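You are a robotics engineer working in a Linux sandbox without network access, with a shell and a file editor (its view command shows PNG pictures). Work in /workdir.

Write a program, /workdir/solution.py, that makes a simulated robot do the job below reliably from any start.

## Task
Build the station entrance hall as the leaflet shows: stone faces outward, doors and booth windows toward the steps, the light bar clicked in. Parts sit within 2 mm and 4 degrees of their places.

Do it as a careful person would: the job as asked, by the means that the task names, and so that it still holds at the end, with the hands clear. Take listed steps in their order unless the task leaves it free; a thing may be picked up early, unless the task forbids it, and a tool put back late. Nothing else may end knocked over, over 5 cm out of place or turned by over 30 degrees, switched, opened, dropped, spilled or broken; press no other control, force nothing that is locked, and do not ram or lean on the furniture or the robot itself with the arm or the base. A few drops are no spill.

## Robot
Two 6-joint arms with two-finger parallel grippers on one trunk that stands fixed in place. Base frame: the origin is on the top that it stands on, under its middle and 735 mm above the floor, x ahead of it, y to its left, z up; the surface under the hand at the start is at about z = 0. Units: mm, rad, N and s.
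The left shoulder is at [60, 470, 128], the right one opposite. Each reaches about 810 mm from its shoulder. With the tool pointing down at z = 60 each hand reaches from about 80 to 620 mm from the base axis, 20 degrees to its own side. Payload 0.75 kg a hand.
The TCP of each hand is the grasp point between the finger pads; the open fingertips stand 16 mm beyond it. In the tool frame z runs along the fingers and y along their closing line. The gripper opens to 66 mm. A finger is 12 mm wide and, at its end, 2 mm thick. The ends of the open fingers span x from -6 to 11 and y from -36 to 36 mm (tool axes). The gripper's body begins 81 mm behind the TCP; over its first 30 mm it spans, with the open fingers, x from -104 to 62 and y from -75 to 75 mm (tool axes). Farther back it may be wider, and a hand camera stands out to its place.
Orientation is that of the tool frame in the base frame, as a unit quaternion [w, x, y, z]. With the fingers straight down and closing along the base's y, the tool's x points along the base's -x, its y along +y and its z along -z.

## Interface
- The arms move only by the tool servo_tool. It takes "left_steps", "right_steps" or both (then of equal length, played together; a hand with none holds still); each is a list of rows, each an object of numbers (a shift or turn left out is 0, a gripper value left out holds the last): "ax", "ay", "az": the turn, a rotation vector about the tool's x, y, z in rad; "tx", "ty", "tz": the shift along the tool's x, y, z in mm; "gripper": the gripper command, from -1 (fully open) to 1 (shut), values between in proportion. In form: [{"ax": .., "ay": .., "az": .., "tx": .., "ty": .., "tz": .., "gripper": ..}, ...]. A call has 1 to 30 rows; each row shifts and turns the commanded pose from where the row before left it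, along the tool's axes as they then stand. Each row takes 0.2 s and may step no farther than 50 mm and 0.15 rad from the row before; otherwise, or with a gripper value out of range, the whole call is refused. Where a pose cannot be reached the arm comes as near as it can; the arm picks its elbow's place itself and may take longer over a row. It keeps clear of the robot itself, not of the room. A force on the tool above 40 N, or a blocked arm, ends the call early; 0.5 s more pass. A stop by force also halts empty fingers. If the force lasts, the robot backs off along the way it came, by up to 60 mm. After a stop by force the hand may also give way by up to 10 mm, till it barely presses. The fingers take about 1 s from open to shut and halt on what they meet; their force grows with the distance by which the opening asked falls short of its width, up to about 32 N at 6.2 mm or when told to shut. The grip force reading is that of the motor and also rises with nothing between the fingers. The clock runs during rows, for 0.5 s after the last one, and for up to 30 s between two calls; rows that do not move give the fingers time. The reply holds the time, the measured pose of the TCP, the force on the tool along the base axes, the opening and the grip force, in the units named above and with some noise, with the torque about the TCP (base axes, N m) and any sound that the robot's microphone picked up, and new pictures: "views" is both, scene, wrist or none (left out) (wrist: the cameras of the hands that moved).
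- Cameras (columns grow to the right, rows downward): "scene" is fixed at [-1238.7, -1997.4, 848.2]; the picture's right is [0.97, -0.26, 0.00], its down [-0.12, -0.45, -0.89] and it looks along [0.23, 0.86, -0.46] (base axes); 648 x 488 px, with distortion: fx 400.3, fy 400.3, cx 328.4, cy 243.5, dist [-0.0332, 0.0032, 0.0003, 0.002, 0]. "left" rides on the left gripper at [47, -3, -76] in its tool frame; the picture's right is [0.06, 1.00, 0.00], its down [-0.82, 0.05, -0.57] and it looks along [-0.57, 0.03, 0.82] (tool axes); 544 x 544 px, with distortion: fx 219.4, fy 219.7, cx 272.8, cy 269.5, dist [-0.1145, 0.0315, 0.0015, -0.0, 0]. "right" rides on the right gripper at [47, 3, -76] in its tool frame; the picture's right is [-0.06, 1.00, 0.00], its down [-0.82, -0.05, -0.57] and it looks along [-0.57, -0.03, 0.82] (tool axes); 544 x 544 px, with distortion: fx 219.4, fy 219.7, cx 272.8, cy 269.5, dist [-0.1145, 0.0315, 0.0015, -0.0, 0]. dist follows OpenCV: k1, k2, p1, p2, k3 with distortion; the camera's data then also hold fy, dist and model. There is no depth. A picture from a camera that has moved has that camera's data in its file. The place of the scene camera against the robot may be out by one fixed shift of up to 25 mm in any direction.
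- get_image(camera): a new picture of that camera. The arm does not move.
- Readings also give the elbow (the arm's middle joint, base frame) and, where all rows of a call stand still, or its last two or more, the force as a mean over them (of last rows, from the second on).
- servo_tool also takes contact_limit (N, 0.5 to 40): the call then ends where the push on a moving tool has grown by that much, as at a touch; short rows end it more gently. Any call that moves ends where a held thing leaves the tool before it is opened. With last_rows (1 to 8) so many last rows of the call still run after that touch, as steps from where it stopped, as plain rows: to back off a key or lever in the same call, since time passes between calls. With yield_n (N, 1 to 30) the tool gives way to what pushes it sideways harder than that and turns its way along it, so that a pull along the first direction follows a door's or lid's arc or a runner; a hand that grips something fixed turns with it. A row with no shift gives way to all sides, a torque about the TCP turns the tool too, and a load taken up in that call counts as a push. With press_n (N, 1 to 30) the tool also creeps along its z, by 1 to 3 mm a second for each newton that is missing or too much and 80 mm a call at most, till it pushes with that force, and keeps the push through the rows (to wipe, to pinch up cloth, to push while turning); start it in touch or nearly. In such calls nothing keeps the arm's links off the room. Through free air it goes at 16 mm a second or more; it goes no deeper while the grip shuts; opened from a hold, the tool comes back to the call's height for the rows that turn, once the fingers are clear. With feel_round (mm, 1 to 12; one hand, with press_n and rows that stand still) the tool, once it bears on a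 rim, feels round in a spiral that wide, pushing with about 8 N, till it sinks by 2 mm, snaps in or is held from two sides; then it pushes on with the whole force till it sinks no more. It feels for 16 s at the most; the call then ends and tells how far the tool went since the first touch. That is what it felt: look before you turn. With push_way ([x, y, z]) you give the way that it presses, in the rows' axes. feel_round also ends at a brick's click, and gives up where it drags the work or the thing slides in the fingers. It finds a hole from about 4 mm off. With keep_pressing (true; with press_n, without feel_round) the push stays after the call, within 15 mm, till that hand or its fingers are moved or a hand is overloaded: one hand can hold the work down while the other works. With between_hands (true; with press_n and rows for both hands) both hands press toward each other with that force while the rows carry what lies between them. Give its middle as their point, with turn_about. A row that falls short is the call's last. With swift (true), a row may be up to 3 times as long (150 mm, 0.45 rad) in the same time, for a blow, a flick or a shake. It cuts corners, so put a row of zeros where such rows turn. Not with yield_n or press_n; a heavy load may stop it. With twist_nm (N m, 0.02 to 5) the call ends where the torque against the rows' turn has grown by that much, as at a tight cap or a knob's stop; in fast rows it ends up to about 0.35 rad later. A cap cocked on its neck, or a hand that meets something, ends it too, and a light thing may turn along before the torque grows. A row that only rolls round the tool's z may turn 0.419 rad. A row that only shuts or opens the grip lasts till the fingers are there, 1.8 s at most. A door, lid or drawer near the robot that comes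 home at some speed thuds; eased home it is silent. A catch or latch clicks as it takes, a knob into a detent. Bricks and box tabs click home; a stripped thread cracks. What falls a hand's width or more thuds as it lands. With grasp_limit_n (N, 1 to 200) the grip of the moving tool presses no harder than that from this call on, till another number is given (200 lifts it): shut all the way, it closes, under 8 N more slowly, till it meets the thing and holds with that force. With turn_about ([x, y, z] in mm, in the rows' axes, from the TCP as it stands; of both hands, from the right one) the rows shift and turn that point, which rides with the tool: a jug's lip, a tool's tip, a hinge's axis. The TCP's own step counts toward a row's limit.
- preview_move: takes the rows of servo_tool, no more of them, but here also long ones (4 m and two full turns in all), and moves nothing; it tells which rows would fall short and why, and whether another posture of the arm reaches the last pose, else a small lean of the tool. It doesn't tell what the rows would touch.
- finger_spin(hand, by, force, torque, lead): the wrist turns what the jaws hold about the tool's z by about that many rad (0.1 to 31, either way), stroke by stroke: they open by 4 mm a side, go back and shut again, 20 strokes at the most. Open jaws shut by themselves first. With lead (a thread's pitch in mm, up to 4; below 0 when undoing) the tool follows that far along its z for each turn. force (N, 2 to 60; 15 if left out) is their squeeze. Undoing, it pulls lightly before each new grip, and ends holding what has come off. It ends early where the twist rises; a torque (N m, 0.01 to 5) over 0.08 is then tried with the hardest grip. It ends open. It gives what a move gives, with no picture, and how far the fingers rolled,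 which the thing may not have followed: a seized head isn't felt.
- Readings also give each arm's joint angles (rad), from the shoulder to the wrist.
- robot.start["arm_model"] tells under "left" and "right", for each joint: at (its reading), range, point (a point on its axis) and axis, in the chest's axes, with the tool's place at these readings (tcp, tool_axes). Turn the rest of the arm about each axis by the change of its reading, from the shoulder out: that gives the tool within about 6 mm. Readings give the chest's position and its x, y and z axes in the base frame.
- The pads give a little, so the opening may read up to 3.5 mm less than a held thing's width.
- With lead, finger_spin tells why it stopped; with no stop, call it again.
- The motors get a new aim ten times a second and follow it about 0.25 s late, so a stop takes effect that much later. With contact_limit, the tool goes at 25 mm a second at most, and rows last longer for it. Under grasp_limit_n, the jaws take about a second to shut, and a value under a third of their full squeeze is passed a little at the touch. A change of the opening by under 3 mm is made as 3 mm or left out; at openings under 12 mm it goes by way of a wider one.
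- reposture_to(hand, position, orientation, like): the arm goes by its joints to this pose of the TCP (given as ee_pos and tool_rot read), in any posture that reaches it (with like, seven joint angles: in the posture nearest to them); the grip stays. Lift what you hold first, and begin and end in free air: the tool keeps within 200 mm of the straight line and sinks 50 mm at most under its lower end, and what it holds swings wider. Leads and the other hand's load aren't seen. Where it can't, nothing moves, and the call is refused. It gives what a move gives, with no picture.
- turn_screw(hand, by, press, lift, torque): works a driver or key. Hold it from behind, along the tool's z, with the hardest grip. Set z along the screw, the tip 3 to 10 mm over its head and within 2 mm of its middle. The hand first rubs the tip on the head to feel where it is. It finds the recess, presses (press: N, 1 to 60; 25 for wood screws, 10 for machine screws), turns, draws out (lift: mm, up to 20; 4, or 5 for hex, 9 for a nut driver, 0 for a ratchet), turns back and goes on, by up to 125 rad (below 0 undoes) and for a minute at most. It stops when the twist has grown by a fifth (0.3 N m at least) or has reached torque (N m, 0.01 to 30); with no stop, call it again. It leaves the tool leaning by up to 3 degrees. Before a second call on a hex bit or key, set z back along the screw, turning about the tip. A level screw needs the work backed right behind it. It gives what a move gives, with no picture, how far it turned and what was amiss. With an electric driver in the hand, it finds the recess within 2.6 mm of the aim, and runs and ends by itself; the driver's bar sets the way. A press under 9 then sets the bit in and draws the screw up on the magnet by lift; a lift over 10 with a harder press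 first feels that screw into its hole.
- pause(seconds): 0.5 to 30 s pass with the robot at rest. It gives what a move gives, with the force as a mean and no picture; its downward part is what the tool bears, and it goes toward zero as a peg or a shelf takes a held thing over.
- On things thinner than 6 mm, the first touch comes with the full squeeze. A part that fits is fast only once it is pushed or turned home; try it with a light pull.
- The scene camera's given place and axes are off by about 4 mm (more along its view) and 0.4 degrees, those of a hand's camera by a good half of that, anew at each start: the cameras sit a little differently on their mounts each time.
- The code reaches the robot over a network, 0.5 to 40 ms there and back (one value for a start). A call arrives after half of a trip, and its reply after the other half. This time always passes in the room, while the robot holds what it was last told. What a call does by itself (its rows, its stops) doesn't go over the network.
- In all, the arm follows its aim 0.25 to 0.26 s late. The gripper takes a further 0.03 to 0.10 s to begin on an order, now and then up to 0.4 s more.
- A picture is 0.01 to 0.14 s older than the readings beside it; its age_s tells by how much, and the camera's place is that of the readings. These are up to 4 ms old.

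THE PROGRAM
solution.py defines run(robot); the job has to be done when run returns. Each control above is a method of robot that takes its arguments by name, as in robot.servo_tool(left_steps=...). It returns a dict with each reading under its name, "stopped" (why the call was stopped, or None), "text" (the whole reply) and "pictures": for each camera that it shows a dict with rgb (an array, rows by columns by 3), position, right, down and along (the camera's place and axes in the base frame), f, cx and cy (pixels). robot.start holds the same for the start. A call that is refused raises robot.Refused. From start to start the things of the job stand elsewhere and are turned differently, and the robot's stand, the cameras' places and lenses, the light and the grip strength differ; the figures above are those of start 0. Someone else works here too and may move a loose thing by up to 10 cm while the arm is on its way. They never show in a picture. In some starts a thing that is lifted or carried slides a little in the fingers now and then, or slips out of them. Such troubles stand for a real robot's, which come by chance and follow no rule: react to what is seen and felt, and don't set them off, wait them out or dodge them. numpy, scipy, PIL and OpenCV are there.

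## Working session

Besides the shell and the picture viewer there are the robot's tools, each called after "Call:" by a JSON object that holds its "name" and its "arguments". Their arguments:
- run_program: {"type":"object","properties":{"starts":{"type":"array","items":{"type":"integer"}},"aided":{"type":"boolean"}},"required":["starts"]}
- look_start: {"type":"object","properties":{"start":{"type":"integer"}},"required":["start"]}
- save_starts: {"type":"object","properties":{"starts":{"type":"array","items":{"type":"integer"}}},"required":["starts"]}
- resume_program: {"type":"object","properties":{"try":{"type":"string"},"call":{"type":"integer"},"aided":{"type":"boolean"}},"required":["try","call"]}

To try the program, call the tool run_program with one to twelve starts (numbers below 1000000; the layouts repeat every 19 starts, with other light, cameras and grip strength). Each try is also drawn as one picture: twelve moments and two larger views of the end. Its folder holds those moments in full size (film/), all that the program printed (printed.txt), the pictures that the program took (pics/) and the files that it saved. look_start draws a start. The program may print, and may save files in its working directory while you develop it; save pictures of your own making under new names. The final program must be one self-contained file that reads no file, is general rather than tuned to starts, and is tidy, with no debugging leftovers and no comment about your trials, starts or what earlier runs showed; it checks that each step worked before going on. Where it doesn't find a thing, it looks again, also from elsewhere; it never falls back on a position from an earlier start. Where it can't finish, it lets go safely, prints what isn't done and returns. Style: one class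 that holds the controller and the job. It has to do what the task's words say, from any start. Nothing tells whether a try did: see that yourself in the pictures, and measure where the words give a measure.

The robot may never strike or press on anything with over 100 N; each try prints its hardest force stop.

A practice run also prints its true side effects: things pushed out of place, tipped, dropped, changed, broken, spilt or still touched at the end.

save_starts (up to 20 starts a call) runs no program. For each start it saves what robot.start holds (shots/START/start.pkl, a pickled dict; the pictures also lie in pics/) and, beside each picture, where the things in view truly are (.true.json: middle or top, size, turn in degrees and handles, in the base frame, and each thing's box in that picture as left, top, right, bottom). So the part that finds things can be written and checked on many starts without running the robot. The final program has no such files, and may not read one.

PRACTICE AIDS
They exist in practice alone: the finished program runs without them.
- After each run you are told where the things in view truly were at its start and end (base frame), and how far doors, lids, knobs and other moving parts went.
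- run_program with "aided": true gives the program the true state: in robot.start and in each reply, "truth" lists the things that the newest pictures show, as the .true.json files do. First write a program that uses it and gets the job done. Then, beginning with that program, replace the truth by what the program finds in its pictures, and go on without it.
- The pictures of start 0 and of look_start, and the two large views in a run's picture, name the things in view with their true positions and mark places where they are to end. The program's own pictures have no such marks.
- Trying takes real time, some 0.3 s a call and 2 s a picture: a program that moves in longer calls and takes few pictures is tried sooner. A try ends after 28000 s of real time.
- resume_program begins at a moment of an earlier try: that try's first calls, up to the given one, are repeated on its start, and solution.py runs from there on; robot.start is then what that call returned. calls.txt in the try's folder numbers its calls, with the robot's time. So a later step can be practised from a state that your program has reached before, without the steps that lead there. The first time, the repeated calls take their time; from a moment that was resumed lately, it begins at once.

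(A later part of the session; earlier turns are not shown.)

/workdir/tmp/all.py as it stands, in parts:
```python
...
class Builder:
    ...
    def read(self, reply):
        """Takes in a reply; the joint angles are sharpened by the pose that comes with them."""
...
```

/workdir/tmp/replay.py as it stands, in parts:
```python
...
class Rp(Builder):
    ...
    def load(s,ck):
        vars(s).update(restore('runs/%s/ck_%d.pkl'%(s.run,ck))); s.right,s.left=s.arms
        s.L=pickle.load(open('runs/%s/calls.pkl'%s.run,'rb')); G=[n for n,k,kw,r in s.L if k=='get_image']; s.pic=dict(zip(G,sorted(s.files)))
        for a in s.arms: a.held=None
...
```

Call:
{"name": "run_program", "arguments": {"starts": [100,101,102,103,104,105,106,107,108,109]}}

```text
start 100: the program ran to its end; ended at 1290 s after 892 calls; force stops 0; side effects: none; picture: runs/044_start100/film.png
truly, at the start (base frame, mm): window wall middle [405.0, 35.0, 59.0], turned -90.0 degrees; door wall middle [350.0, 35.0, 59.0], turned -90.0 degrees; short side wall middle [295.0, 85.0, 59.0], turned -90.0 degrees; double bench middle [234.0, -189.0, 18.0], turned -17.0 degrees; short side wall middle [295.0, -15.0, 59.0], turned -90.0 degrees; ticket booth middle [135.0, -196.0, 18.0], turned 55.0 degrees; column middle [235.0, 135.0, 62.0], turned -90.0 degrees; column middle [235.0, 95.0, 62.0], turned -90.0 degrees; column middle [235.0, 55.0, 62.0], turned -90.0 degrees; column middle [235.0, 15.0, 62.0], turned -90.0 degrees; column middle [235.0, -25.0, 62.0], turned -90.0 degrees; column middle [235.0, -65.0, 62.0], turned -90.0 degrees; ceiling frame middle [275.0, -435.0, 20.0], turned -90.0 degrees; gabled roof middle [430.0, -450.0, 31.0], turned -90.0 degrees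; clock turret middle [460.0, -40.0, 31.0], turned -108.0 degrees; dome middle [177.0, -377.0, 19.0], turned 14.0 degrees
truly, at the end (base frame, mm): window wall middle [402.0, -200.0, 66.0], turned 90.0 degrees; door wall middle [338.0, -200.0, 66.0], turned -90.0 degrees; short side wall middle [369.0, -280.0, 66.0], turned 0.0 degrees; short side wall middle [370.0, -120.0, 66.0], turned 180.0 degrees; column middle [304.0, -119.0, 69.0], turned 90.0 degrees; column middle [304.0, -151.0, 69.0], turned 90.0 degrees; column middle [304.0, -183.0, 69.0], turned -90.0 degrees; column middle [304.0, -215.0, 69.0], turned -90.0 degrees; column middle [304.0, -248.0, 69.0], turned -90.0 degrees; column middle [303.0, -280.0, 69.0], turned 180.0 degrees; ceiling frame middle [353.0, -200.0, 127.0], turned -90.0 degrees; gabled roof middle [353.0, -199.0, 155.0], turned -90.0 degrees; clock turret middle [353.0, -199.0, 193.0], turned 0.0 degrees; dome middle [353.0, -199.0, 223.0], turned 169.0 degrees; stepped podium middle [343.0, -200.0, 15.0], turned -90.0 degrees; green project board middle [450.0, -200.0, 8.0], turned -90.0 degrees
Setback: the bench is no longer where it was.

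start 101: the program ran to its end; ended at 1535 s after 1057 calls; force stops 0; side effects: none; picture: runs/044_start101/film.png
truly, at the start (base frame, mm): window wall middle [405.0, 35.0, 59.0], turned -90.0 degrees; door wall middle [350.0, 35.0, 59.0], turned -90.0 degrees; short side wall middle [295.0, 85.0, 59.0], turned -90.0 degrees; double bench middle [192.0, -39.0, 18.0], turned -38.0 degrees; short side wall middle [295.0, -15.0, 59.0], turned -90.0 degrees; double bench middle [128.0, -246.0, 9.0], turned 111.0 degrees; ticket booth middle [132.0, -129.0, 18.0], turned -55.0 degrees; column middle [235.0, 135.0, 62.0], turned -90.0 degrees; column middle [235.0, 95.0, 62.0], turned -90.0 degrees; column middle [235.0, 55.0, 62.0], turned -90.0 degrees; column middle [235.0, 15.0, 62.0], turned -90.0 degrees; column middle [235.0, -25.0, 62.0], turned -90.0 degrees; column middle [235.0, -65.0, 62.0], turned -90.0 degrees; ceiling frame middle [275.0, -435.0, 20.0], turned -90.0 degrees; gabled roof middle [414.0, -446.0, 31.0], turned -90.0 degrees; clock turret middle [454.0, 111.0, 31.0], turned 90.0 degrees
truly, at the end (base frame, mm): window wall middle [402.0, -200.0, 66.0], turned 90.0 degrees; door wall middle [338.0, -200.0, 66.0], turned -90.0 degrees; short side wall middle [370.0, -280.0, 66.0], turned 0.0 degrees; short side wall middle [370.0, -120.0, 66.0], turned 180.0 degrees; column middle [304.0, -120.0, 69.0], turned 90.0 degrees; column middle [304.0, -152.0, 69.0], turned 90.0 degrees; column middle [304.0, -184.0, 69.0], turned 90.0 degrees; column middle [304.0, -216.0, 69.0], turned 90.0 degrees; column middle [303.0, -249.0, 69.0], turned 90.0 degrees; column middle [303.0, -280.0, 69.0], turned 180.0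 degrees; ceiling frame middle [352.0, -200.0, 127.0], turned -90.0 degrees; gabled roof middle [352.0, -200.0, 155.0], turned 90.0 degrees; clock turret middle [352.0, -200.0, 193.0], turned 0.0 degrees; dome middle [352.0, -200.0, 223.0], turned 116.0 degrees; stepped podium middle [343.0, -200.0, 15.0], turned -90.0 degrees; green project board middle [450.0, -200.0, 8.0], turned -90.0 degrees
Setback: the bench does not sit well in the fingers.
Setback: the roof has not stayed in its place.

start 102: the program ran to its end; ended at 1443 s after 968 calls; force stops 0; side effects: none; picture: runs/044_start102/film.png
truly, at the start (base frame, mm): window wall middle [405.0, 35.0, 59.0], turned -90.0 degrees; door wall middle [350.0, 35.0, 59.0], turned -90.0 degrees; short side wall middle [295.0, 85.0, 59.0], turned -90.0 degrees; double bench middle [194.0, 69.0, 18.0], turned 83.0 degrees; short side wall middle [295.0, -15.0, 59.0], turned -90.0 degrees; double bench middle [110.0, -233.0, 9.0], turned 25.0 degrees; ticket booth middle [194.0, -198.0, 27.0], turned -55.0 degrees; column middle [235.0, 135.0, 62.0], turned -90.0 degrees; column middle [235.0, 95.0, 62.0], turned -90.0 degrees; column middle [235.0, 55.0, 62.0], turned -90.0 degrees; column middle [235.0, 15.0, 62.0], turned -90.0 degrees; column middle [235.0, -25.0, 62.0], turned -90.0 degrees; column middle [235.0, -65.0, 62.0], turned -90.0 degrees; ceiling frame middle [270.0, -517.0, 20.0], turned -88.0 degrees; gabled roof middle [430.0, -450.0, 31.0], turned -90.0 degrees; clock turret middle [475.0, -82.0, 31.0], turned -90.0 degrees
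truly, at the end (base frame, mm): window wall middle [402.0, -200.0, 66.0], turned 90.0 degrees; door wall middle [338.0, -200.0, 66.0], turned -90.0 degrees; short side wall middle [370.0, -280.0, 66.0], turned 0.0 degrees; short side wall middle [370.0, -120.0, 66.0], turned -180.0 degrees; column middle [303.0, -120.0, 69.0], turned 90.0 degrees; column middle [303.0, -152.0, 69.0], turned 90.0 degrees; column middle [303.0, -184.0, 69.0], turned -90.0 degrees; column middle [303.0, -216.0, 69.0], turned 90.0 degrees; column middle [303.0, -248.0, 69.0], turned 90.0 degrees; column middle [303.0, -280.0, 69.0], turned -180.0 degrees; ceiling frame middle [352.0, -200.0, 127.0], turned -90.0 degrees; gabled roof middle [352.0, -199.0, 155.0], turned 90.0 degrees; clock turret middle [352.0, -200.0, 193.0], turned 90.0 degrees; dome middle [352.0, -200.0, 223.0], turned -85.0 degrees; stepped podium middle [343.0, -200.0, 15.0], turned -90.0 degrees; green project board middle [450.0, -200.0, 8.0], turned -90.0 degrees

start 103: the program ran to its end; ended at 1565 s after 1039 calls; force stops 0; side effects: none; picture: runs/044_start103/film.png
truly, at the start (base frame, mm): window wall middle [405.0, 35.0, 59.0], turned -90.0 degrees; door wall middle [350.0, 35.0, 59.0], turned -90.0 degrees; short side wall middle [295.0, 85.0, 59.0], turned -90.0 degrees; double bench middle [164.0, -172.0, 7.0], turned 115.0 degrees; short side wall middle [295.0, -15.0, 59.0], turned -90.0 degrees; double bench middle [138.0, -361.0, 9.0], turned -14.0 degrees; ticket booth middle [107.0, -132.0, 18.0], turned 67.0 degrees; column middle [235.0, 135.0, 62.0], turned -90.0 degrees; column middle [235.0, 95.0, 62.0], turned -90.0 degrees; column middle [235.0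, 55.0, 62.0], turned -90.0 degrees; column middle [235.0, 15.0, 62.0], turned -90.0 degrees; column middle [235.0, -25.0, 62.0], turned -90.0 degrees; column middle [235.0, -65.0, 62.0], turned -90.0 degrees; ceiling frame middle [275.0, -435.0, 20.0], turned -90.0 degrees; gabled roof middle [430.0, -450.0, 31.0], turned -90.0 degrees; clock turret middle [165.0, 16.0, 13.0], turned 11.0 degrees
truly, at the end (base frame, mm): window wall middle [402.0, -200.0, 66.0], turned 90.0 degrees; door wall middle [338.0, -201.0, 66.0], turned -90.0 degrees; short side wall middle [370.0, -280.0, 66.0], turned 0.0 degrees; short side wall middle [370.0, -120.0, 66.0], turned 180.0 degrees; column middle [303.0, -120.0, 69.0], turned 90.0 degrees; column middle [303.0, -152.0, 69.0], turned 90.0 degrees; column middle [304.0, -184.0, 69.0], turned -90.0 degrees; column middle [304.0, -217.0, 69.0], turned -90.0 degrees; column middle [304.0, -248.0, 69.0], turned 90.0 degrees; column middle [304.0, -280.0, 69.0], turned 179.0 degrees; ceiling frame middle [352.0, -201.0, 127.0], turned -90.0 degrees; gabled roof middle [352.0, -201.0, 155.0], turned -90.0 degrees; clock turret middle [352.0, -201.0, 193.0], turned 179.0 degrees; dome middle [352.0, -201.0, 223.0], turned -151.0 degrees; stepped podium middle [343.0, -200.0, 15.0], turned -90.0 degrees; green project board middle [450.0, -200.0, 8.0], turned -90.0 degrees
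Setback: a pose is out of reach.
Setback: the turret is no longer where it was.
Setback: the turret is no longer where it was.
Setback: the turret has left the fingers.

start 104: the program ran to its end; ended at 1333 s after 844 calls; force stops 0; side effects: none; picture: runs/044_start104/film.png
truly, at the start (base frame, mm): window wall middle [405.0, 35.0, 59.0], turned -90.0 degrees; door wall middle [350.0, 35.0, 59.0], turned -90.0 degrees; short side wall middle [295.0, 85.0, 59.0], turned -90.0 degrees; double bench middle [196.0, 52.0, 18.0], turned 21.0 degrees; short side wall middle [295.0, -15.0, 59.0], turned -90.0 degrees; ticket booth middle [159.0, -10.0, 16.0], turned -165.0 degrees; column middle [235.0, 135.0, 62.0], turned -90.0 degrees; column middle [235.0, 95.0, 62.0], turned -90.0 degrees; column middle [235.0, 55.0, 62.0], turned -90.0 degrees; column middle [235.0, 15.0, 62.0], turned -90.0 degrees; column middle [235.0, -25.0, 62.0], turned -90.0 degrees; column middle [235.0, -65.0, 62.0], turned -90.0 degrees; ceiling frame middle [275.0, -435.0, 20.0], turned -90.0 degrees; gabled roof middle [457.0, -493.0, 31.0], turned 2.0 degrees; clock turret middle [467.0, -29.0, 31.0], turned -60.0 degrees; dome middle [158.0, -275.0, 15.0], turned -85.0 degrees
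truly, at the end (base frame, mm): window wall middle [402.0, -200.0, 66.0], turned 90.0 degrees; door wall middle [338.0, -200.0, 66.0], turned -90.0 degrees; short side wall middle [369.0, -280.0, 66.0], turned 0.0 degrees; short side wall middle [369.0, -120.0, 66.0], turned 180.0 degrees; ticket booth middle [382.0, -201.0, 34.0], turned -90.0 degrees; column middle [303.0, -120.0, 69.0], turned 90.0 degrees; column middle [303.0, -152.0, 69.0], turned 90.0 degrees; column middle [304.0, -184.0, 69.0], turned 90.0 degrees; column middle [304.0, -216.0, 69.0], turned 90.0 degrees; column middle [303.0, -248.0, 69.0], turned 90.0 degrees; column middle [304.0, -280.0, 69.0], turned 179.0 degrees; ceiling frame middle [352.0, -200.0, 127.0], turned -90.0 degrees; gabled roof middle [457.0, -493.0, 31.0], turned 2.0 degrees; dome middle [158.0, -275.0, 15.0], turned -85.0 degrees; light bar middle [183.0, -148.0, 12.0], turned 13.0 degrees; stepped podium middle [342.0, -200.0, 15.0], turned -90.0 degrees
Setback: no grip was found for the light bar.
Setback: no grip was found for the light bar.
Setback: no grip was found for the light bar.
Setback: no grip was found for the light bar.
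Setback: no grip was found for the light bar.
Setback: no grip was found for the light bar.
Setback: no grip was found for the light bar.
Setback: no grip was found for the light bar.
Setback: no grip was found for the light bar.
Setback: no grip was found for the light bar.
Setback: no grip was found for the light bar.
Setback: no grip was found for the light bar.
Not done: the light bar is not in its place.
Not done: the roof is not in its place.
Not done: the turret is not in its place.
Not done: the dome is not in its place.

start 105: the program ran to its end; ended at 1408 s after 933 calls; force stops 0; side effects: none; picture: runs/044_start105/film.png
truly, at the start (base frame, mm): window wall middle [405.0, 35.0, 59.0], turned -90.0 degrees; door wall middle [350.0, 35.0, 59.0], turned -90.0 degrees; short side wall middle [295.0, 85.0, 59.0], turned -90.0 degrees; short side wall middle [295.0, -15.0, 59.0], turned -90.0 degrees; ticket booth middle [117.0, 28.0, 18.0], turned -178.0 degrees; column middle [235.0, 135.0, 62.0], turned -90.0 degrees; column middle [235.0, 95.0, 62.0], turned -90.0 degrees; column middle [235.0, 55.0, 62.0], turned -90.0 degrees; column middle [235.0, 15.0, 62.0], turned -90.0 degrees; column middle [235.0, -25.0, 62.0], turned -90.0 degrees; column middle [235.0, -65.0, 62.0], turned -90.0 degrees; ceiling frame middle [275.0, -435.0, 20.0], turned -90.0 degrees; gabled roof middle [430.0, -450.0, 31.0], turned -90.0 degrees; clock turret middle [474.0, -186.0, 31.0], turned -12.0 degrees; dome middle [477.0, -255.0, 24.0], turned 31.0 degrees; light bar middle [128.0, -170.0, 4.0], turned 83.0 degrees
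truly, at the end (base frame, mm): window wall middle [401.0, -200.0, 66.0], turned 90.0 degrees; door wall middle [338.0, -200.0, 66.0], turned -90.0 degrees; short side wall middle [370.0, -280.0, 66.0], turned 0.0 degrees; short side wall middle [370.0, -119.0, 66.0], turned -180.0 degrees; column middle [304.0, -120.0, 69.0], turned 90.0 degrees; column middle [303.0, -152.0, 69.0], turned 90.0 degrees; column middle [304.0, -184.0, 69.0], turned -90.0 degrees; column middle [304.0, -216.0, 69.0], turned 90.0 degrees; column middle [303.0, -248.0, 69.0], turned 90.0 degrees; column middle [304.0, -280.0, 69.0], turned 180.0 degrees; ceiling frame middle [352.0, -200.0, 127.0], turned -90.0 degrees; gabled roof middle [352.0, -200.0, 155.0], turned -90.0 degrees; clock turret middle [352.0, -200.0, 193.0], turned 0.0 degrees; dome middle [352.0, -200.0, 223.0], turned 83.0 degrees; stepped podium middle [343.0, -200.0, 15.0], turned -90.0 degrees; green project board middle [450.0, -200.0, 8.0], turned -90.0 degrees
Setback: the bench is no longer where it was.

start 106: the program ran to its end; ended at 1293 s after 882 calls; force stops 0; side effects: none; picture: runs/044_start106/film.png
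truly, at the start (base frame, mm): window wall middle [405.0, 35.0, 59.0], turned -90.0 degrees; door wall middle [350.0, 35.0, 59.0], turned -90.0 degrees; short side wall middle [295.0, 85.0, 59.0], turned -90.0 degrees; short side wall middle [295.0, -15.0, 59.0], turned -90.0 degrees; ticket booth middle [150.0, -131.0, 18.0], turned 122.0 degrees; column middle [235.0, 135.0, 62.0], turned -90.0 degrees; column middle [235.0, 95.0, 62.0], turned -90.0 degrees; column middle [235.0, 55.0, 62.0], turned -90.0 degrees; column middle [235.0, 15.0, 62.0], turned -90.0 degrees; column middle [235.0, -25.0, 62.0], turned -90.0 degrees; column middle [235.0, -65.0, 62.0], turned -90.0 degrees; ceiling frame middle [275.0, -435.0, 20.0], turned -90.0 degrees; gabled roof middle [430.0, -450.0, 31.0], turned -90.0 degrees; clock turret middle [475.0, -50.0, 31.0], turned 176.0 degrees; dome middle [449.0, -331.0, 24.0], turned 57.0 degrees; light bar middle [458.0, -200.0, 13.0], turned -90.0 degrees
truly, at the end (base frame, mm): window wall middle [402.0, -200.0, 66.0], turned 90.0 degrees; door wall middle [338.0, -201.0, 66.0], turned -90.0 degrees; short side wall middle [371.0, -280.0, 66.0], turned 0.0 degrees; short side wall middle [369.0, -120.0, 66.0], turned -180.0 degrees; column middle [304.0, -120.0, 69.0], turned 90.0 degrees; column middle [303.0, -152.0, 69.0], turned 90.0 degrees; column middle [304.0, -184.0, 69.0], turned -90.0 degrees; column middle [304.0, -216.0, 69.0], turned -90.0 degrees; column middle [304.0, -248.0, 69.0], turned -90.0 degrees; column middle [304.0, -280.0, 69.0], turned -180.0 degrees; ceiling frame middle [353.0, -200.0, 127.0], turned -90.0 degrees; gabled roof middle [352.0, -200.0, 155.0], turned -90.0 degrees; clock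 turret middle [352.0, -200.0, 193.0], turned 90.0 degrees; dome middle [352.0, -200.0, 223.0], turned -55.0 degrees; stepped podium middle [343.0, -200.0, 15.0], turned -90.0 degrees; green project board middle [450.0, -200.0, 8.0], turned -90.0 degrees

start 107: the program ran to its end; ended at 1541 s after 1009 calls; force stops 0; side effects: none; picture: runs/044_start107/film.png
truly, at the start (base frame, mm): window wall middle [405.0, 35.0, 59.0], turned -90.0 degrees; door wall middle [350.0, 35.0, 59.0], turned -90.0 degrees; short side wall middle [295.0, 85.0, 59.0], turned -90.0 degrees; double bench middle [283.0, 176.0, 18.0], turned 7.0 degrees; short side wall middle [295.0, -15.0, 59.0], turned -90.0 degrees; double bench middle [418.0, -356.0, 18.0], turned -171.0 degrees; ticket booth middle [199.0, -63.0, 27.0], turned -76.0 degrees; column middle [235.0, 135.0, 62.0], turned -90.0 degrees; column middle [235.0, 95.0, 62.0], turned -90.0 degrees; column middle [235.0, 55.0, 62.0], turned -90.0 degrees; column middle [235.0, 15.0, 62.0], turned -90.0 degrees; column middle [235.0, -25.0, 62.0], turned -90.0 degrees; column middle [235.0, -65.0, 62.0], turned -90.0 degrees; ceiling frame middle [275.0, -435.0, 20.0], turned -90.0 degrees; gabled roof middle [477.0, -533.0, 31.0], turned 160.0 degrees; clock turret middle [397.0, 160.0, 31.0], turned 3.0 degrees
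truly, at the end (base frame, mm): window wall middle [402.0, -200.0, 66.0], turned 90.0 degrees; door wall middle [337.0, -200.0, 66.0], turned -90.0 degrees; short side wall middle [370.0, -280.0, 66.0], turned 0.0 degrees; short side wall middle [369.0, -120.0, 66.0], turned 180.0 degrees; column middle [303.0, -248.0, 69.0], turned 90.0 degrees; column middle [303.0, -280.0, 69.0], turned 180.0 degrees; column middle [303.0, -120.0, 69.0], turned 0.0 degrees; column middle [303.0, -153.0, 69.0], turned 90.0 degrees; column middle [303.0, -184.0, 69.0], turned 90.0 degrees; column middle [303.0, -216.0, 69.0], turned -90.0 degrees; ceiling frame middle [352.0, -200.0, 127.0], turned -90.0 degrees; gabled roof middle [351.0, -201.0, 155.0], turned 90.0 degrees; clock turret middle [351.0, -201.0, 193.0], turned 0.0 degrees; dome middle [351.0, -201.0, 223.0], turned 149.0 degrees; stepped podium middle [342.0, -200.0, 15.0], turned -90.0 degrees; green project board middle [450.0, -200.0, 8.0], turned -90.0 degrees

start 108: the program ran to its end; ended at 1318 s after 990 calls; force stops 0; side effects: none; picture: runs/044_start108/film.png
truly, at the start (base frame, mm): window wall middle [405.0, -65.0, 59.0], turned -90.0 degrees; door wall middle [350.0, -65.0, 59.0], turned -90.0 degrees; short side wall middle [295.0, -15.0, 59.0], turned -90.0 degrees; double bench middle [153.0, -215.0, 9.0], turned 120.0 degrees; short side wall middle [295.0, -115.0, 59.0], turned -90.0 degrees; double bench middle [178.0, -330.0, 14.0], turned 50.0 degrees; ticket booth middle [161.0, -280.0, 18.0], turned -56.0 degrees; column middle [235.0, 35.0, 62.0], turned -90.0 degrees; column middle [235.0, -5.0, 62.0], turned -90.0 degrees; column middle [235.0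, -45.0, 62.0], turned -90.0 degrees; column middle [235.0, -85.0, 62.0], turned -90.0 degrees; column middle [235.0, -125.0, 62.0], turned -90.0 degrees; column middle [235.0, -165.0, 62.0], turned -90.0 degrees; ceiling frame middle [275.0, -535.0, 20.0], turned -90.0 degrees; gabled roof middle [430.0, -550.0, 31.0], turned -90.0 degrees; clock turret middle [313.0, 122.0, 22.0], turned 66.0 degrees
truly, at the end (base frame, mm): window wall middle [401.0, -300.0, 66.0], turned 90.0 degrees; door wall middle [337.0, -300.0, 66.0], turned -90.0 degrees; short side wall middle [370.0, -380.0, 66.0], turned 0.0 degrees; short side wall middle [369.0, -220.0, 66.0], turned 180.0 degrees; column middle [303.0, -220.0, 69.0], turned -180.0 degrees; column middle [303.0, -252.0, 69.0], turned 90.0 degrees; column middle [303.0, -284.0, 69.0], turned 90.0 degrees; column middle [304.0, -316.0, 69.0], turned 90.0 degrees; column middle [303.0, -348.0, 69.0], turned 90.0 degrees; column middle [303.0, -380.0, 69.0], turned -180.0 degrees; ceiling frame middle [352.0, -301.0, 127.0], turned -90.0 degrees; gabled roof middle [352.0, -301.0, 155.0], turned -90.0 degrees; clock turret middle [352.0, -301.0, 193.0], turned 90.0 degrees; dome middle [352.0, -301.0, 223.0], turned -167.0 degrees; stepped podium middle [343.0, -300.0, 15.0], turned -90.0 degrees; green project board middle [450.0, -300.0, 8.0], turned -90.0 degrees

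start 109: the program ran to its end; ended at 1498 s after 956 calls; force stops 0; side effects: none; picture: runs/044_start109/film.png
truly, at the start (base frame, mm): window wall middle [405.0, -65.0, 59.0], turned -90.0 degrees; door wall middle [350.0, -65.0, 59.0], turned -90.0 degrees; short side wall middle [295.0, -15.0, 59.0], turned -90.0 degrees; short side wall middle [295.0, -115.0, 59.0], turned -90.0 degrees; double bench middle [385.0, -430.0, 18.0], turned -19.0 degrees; ticket booth middle [162.0, -306.0, 18.0], turned -130.0 degrees; column middle [235.0, 35.0, 62.0], turned -90.0 degrees; column middle [235.0, -5.0, 62.0], turned -90.0 degrees; column middle [235.0, -45.0, 62.0], turned -90.0 degrees; column middle [235.0, -85.0, 62.0], turned -90.0 degrees; column middle [235.0, -125.0, 62.0], turned -90.0 degrees; column middle [235.0, -165.0, 62.0], turned -90.0 degrees; ceiling frame middle [275.0, -535.0, 20.0], turned -90.0 degrees; gabled roof middle [428.0, -578.0, 31.0], turned 94.0 degrees; clock turret middle [322.0, 106.0, 13.0], turned 81.0 degrees; dome middle [450.0, -404.0, 24.0], turned 128.0 degrees
truly, at the end (base frame, mm): window wall middle [402.0, -300.0, 66.0], turned 90.0 degrees; door wall middle [338.0, -300.0, 66.0], turned -90.0 degrees; short side wall middle [369.0, -380.0, 66.0], turned 0.0 degrees; short side wall middle [369.0, -221.0, 66.0], turned 180.0 degrees; column middle [303.0, -220.0, 69.0], turned 0.0 degrees; column middle [303.0, -252.0, 69.0], turned 90.0 degrees; column middle [303.0, -284.0, 69.0], turned -90.0 degrees; column middle [303.0, -316.0, 69.0], turned 90.0 degrees; column middle [303.0, -348.0, 69.0], turned 90.0 degrees; column middle [303.0, -380.0, 69.0], turned -180.0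 degrees; ceiling frame middle [352.0, -301.0, 127.0], turned -90.0 degrees; gabled roof middle [351.0, -301.0, 155.0], turned 90.0 degrees; clock turret middle [352.0, -302.0, 193.0], turned 0.0 degrees; dome middle [351.0, -302.0, 223.0], turned 127.0 degrees; stepped podium middle [342.0, -300.0, 15.0], turned -90.0 degrees; green project board middle [450.0, -300.0, 8.0], turned -90.0 degrees
```

```bash
cd /workdir
for r in runs/041_start* runs/043_start*; do python - "$r" <<'E'
import sys,pickle,re,numpy as np
r=sys.argv[1]; t=open(r+'/log.txt').read()
if 'step 98' not in t: sys.exit()
tail=t[t.index('step 98'):]; L=pickle.load(open(r+'/calls.pkl','rb')); tr={}
for n,k,kw,rep in L[-14:]:
    for x in rep.get('truth') or []: tr[x['name']]=x['centre']
y0=-300 if int(r.split('start')[1])%19 in(13,14,15) else -200
out=[]
for nm,tn in (('ceiling frame','ceiling frame'),('roof','gabled roof'),('turret','clock turret'),('dome','dome')):
    m=re.findall(nm+r' share [\d.]+ n \d+ \[(\S+) (\S+) ',tail)[-1]; c=tr.get(tn,[np.nan]*3)
    out.append('%s seen(%4s %4s) true(%2.0f %2.0f)'%(nm[-5:],*m,c[0]-352,c[1]-y0))
print(r[5:],' | '.join(out),tr.get('stepped podium'),tail.count('straight False'))
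E
done
```

```text
041_start1052 frame seen(-0.2 -0.2) true( 0 -1) | roof seen(-0.4 -0.6) true(-1 -1) | urret seen(-0.6 -0.7) true(-1 -1) | dome seen(-0.8 -0.7) true(-1 -1) None 2
041_start58 frame seen(-0.1 -0.5) true( 0 -1) | roof seen( 0.6 -0.1) true( 0 -1) | urret seen( 0.0  0.1) true( 0  0) | dome seen(-0.1  0.1) true( 0  0) None 1
041_start59 frame seen(-0.3 -0.2) true( 0 -1) | roof seen( 0.6  0.0) true( 0  0) | urret seen( 0.4 -0.1) true( 0 -1) | dome seen( 0.3 -0.1) true( 0 -1) None 1
041_start61 frame seen(-0.3 -0.2) true( 0  0) | roof seen(-0.0 -0.7) true( 0  0) | urret seen(-0.1 -0.9) true( 0 -1) | dome seen(-0.3 -0.9) true( 0 -1) None 1
041_start62 frame seen(-0.5 -0.1) true( 0  0) | roof seen( 0.6 -0.2) true( 0  0) | urret seen( 0.4 -0.2) true( 1  0) | dome seen( 0.5 -0.2) true( 1  0) None 1
041_start64 frame seen(-0.3  0.1) true( 0  0) | roof seen(-0.4  0.3) true(-1  0) | urret seen(-0.4 -0.6) true(-1  0) | dome seen(-0.7  0.2) true(-1  0) None 1
041_start65 frame seen(-0.1  0.0) true( 0  0) | roof seen( 0.8  0.5) true( 0  0) | urret seen( 0.7  0.4) true( 1  0) | dome seen( 0.6  0.3) true( 1  0) [343.0, -200.0, 15.0] 1
041_start67 frame seen(-0.6 -0.1) true( 0  0) | roof seen(-0.2 -0.2) true( 0  0) | urret seen(-0.7 -0.2) true( 0  0) | dome seen(-0.5 -0.2) true( 0  0) [343.0, -200.0, 15.0] 1
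041_start71 frame seen(-0.2  0.2) true( 0  0) | roof seen( 0.8  0.5) true( 0  0) | urret seen( 0.2  0.3) true( 0  0) | dome seen( 0.1  0.5) true( 0  0) None 1
043_start80 frame seen( 0.0  0.3) true( 1  0) | roof seen( 0.8  0.4) true( 0  0) | urret seen( 0.6 -0.2) true( 1 -1) | dome seen( 0.7 -0.1) true(nan nan) None 0
043_start81 frame seen(-0.2  0.3) true( 0 -1) | roof seen(-0.1  0.1) true(-1 -1) | urret seen(-0.3 -0.1) true(-1 -1) | dome seen(-0.2 -0.2) true(-1 -1) None 0
043_start82 frame seen(-0.1 -0.0) true( 0 -1) | roof seen( 1.1 -0.4) true( 1 -1) | urret seen( 0.4 -0.6) true( 1 -1) | dome seen( 0.3 -0.7) true(nan nan) None 0
043_start83 frame seen(-0.3  0.5) true( 0  0) | roof seen(-0.3  0.1) true(-1  0) | urret seen(-0.1 -0.3) true( 0 -1) | dome seen(-0.3 -0.2) true( 0 -1) None 0
043_start84 frame seen(-0.1 -0.1) true( 0 -1) | roof seen( 0.2 -0.1) true( 0  0) | urret seen( 0.3  0.2) true( 0  0) | dome seen(-0.0  0.4) true( 0  0) None 0
043_start85 frame seen(-0.3 -0.3) true( 0  0) | roof seen( 0.4 -0.9) true( 0 -1) | urret seen( 0.3 -1.0) true( 0 -1) | dome seen( 0.3 -0.8) true(nan nan) None 1
043_start86 frame seen(-0.3  0.2) true( 0  0) | roof seen(-0.2  0.3) true(-1  1) | urret seen(-0.6  0.4) true(-1  1) | dome seen(-0.7  0.3) true(-1  1) None 0
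043_start87 frame seen(-0.2  0.1) true( 1  0) | roof seen( 0.9 -0.5) true( 1 -1) | urret seen( 0.6 -0.7) true( 1 -1) | dome seen( 0.6 -0.4) true( 1 -1) None 0
043_start88 frame seen(-0.3  0.1) true( 0 -1) | roof seen(-0.4 -0.4) true(-1 -1) | urret seen(-0.8 -0.4) true(-1 -1) | dome seen(-0.9 -0.3) true(-1 -1) None 0
```

View /workdir/runs/044_start104/film.png

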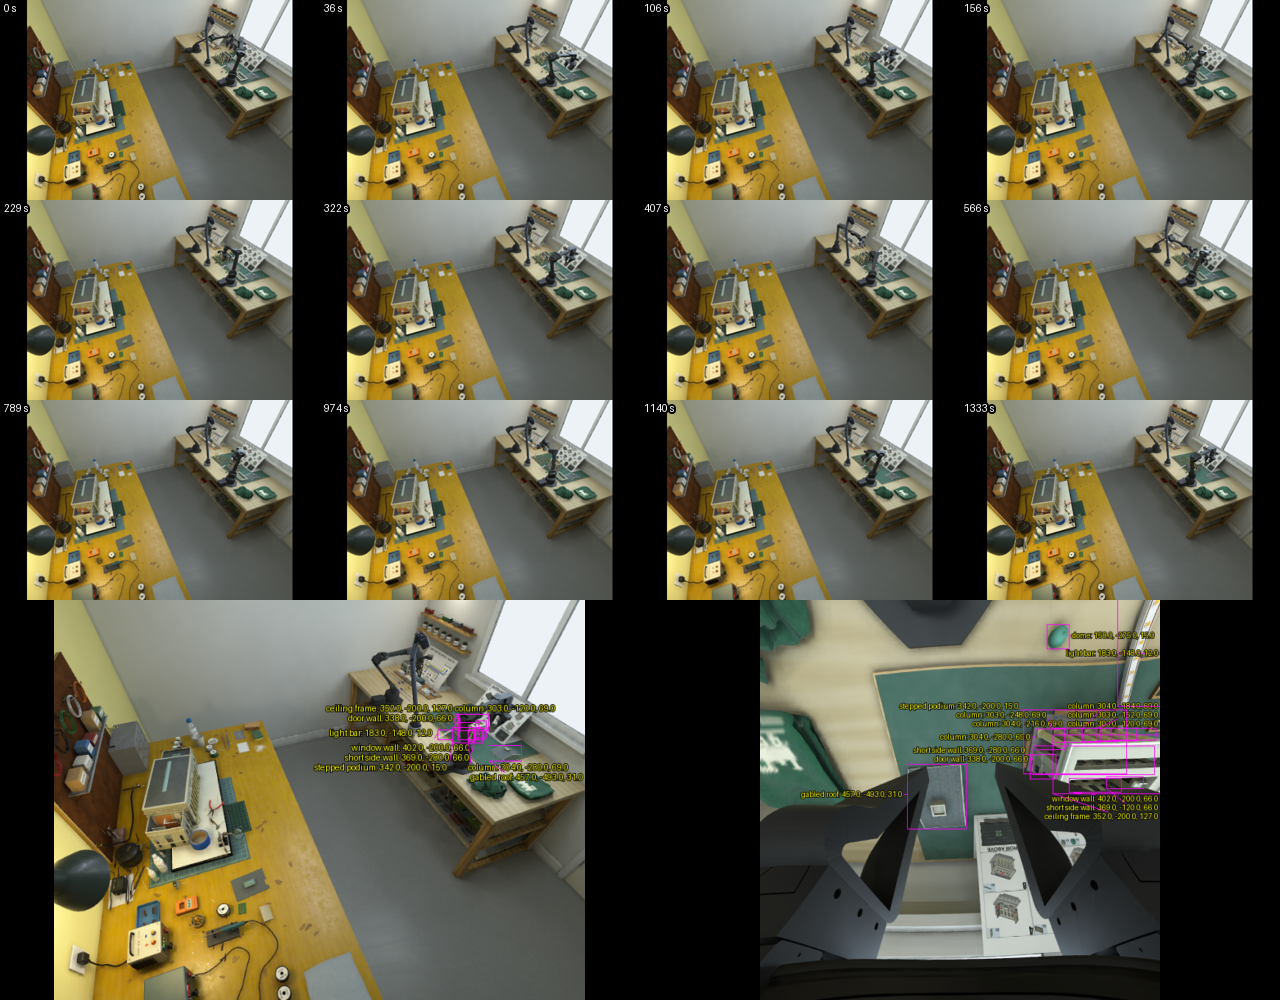

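```bash
cd /workdir && ls && ls src && wc -l src/* solution.py
```

```text
__pycache__
dev
pics
runs
shots
solution.py
src
start0
tmp
a_geometry.py
b_shapes.py
c_parts.py
c_steps.py
d_vision.py
d_vision2.py
e_control.py
f_plan.py
g_find.py
h_survey.py
i_handle.py
j_job.py
   153 src/a_geometry.py
   142 src/b_shapes.py
   134 src/c_parts.py
    97 src/c_steps.py
   142 src/d_vision.py
   168 src/d_vision2.py
   213 src/e_control.py
   106 src/f_plan.py
   159 src/g_find.py
   136 src/h_survey.py
   363 src/i_handle.py
   143 src/j_job.py
  1954 solution.py
  3910 total
```

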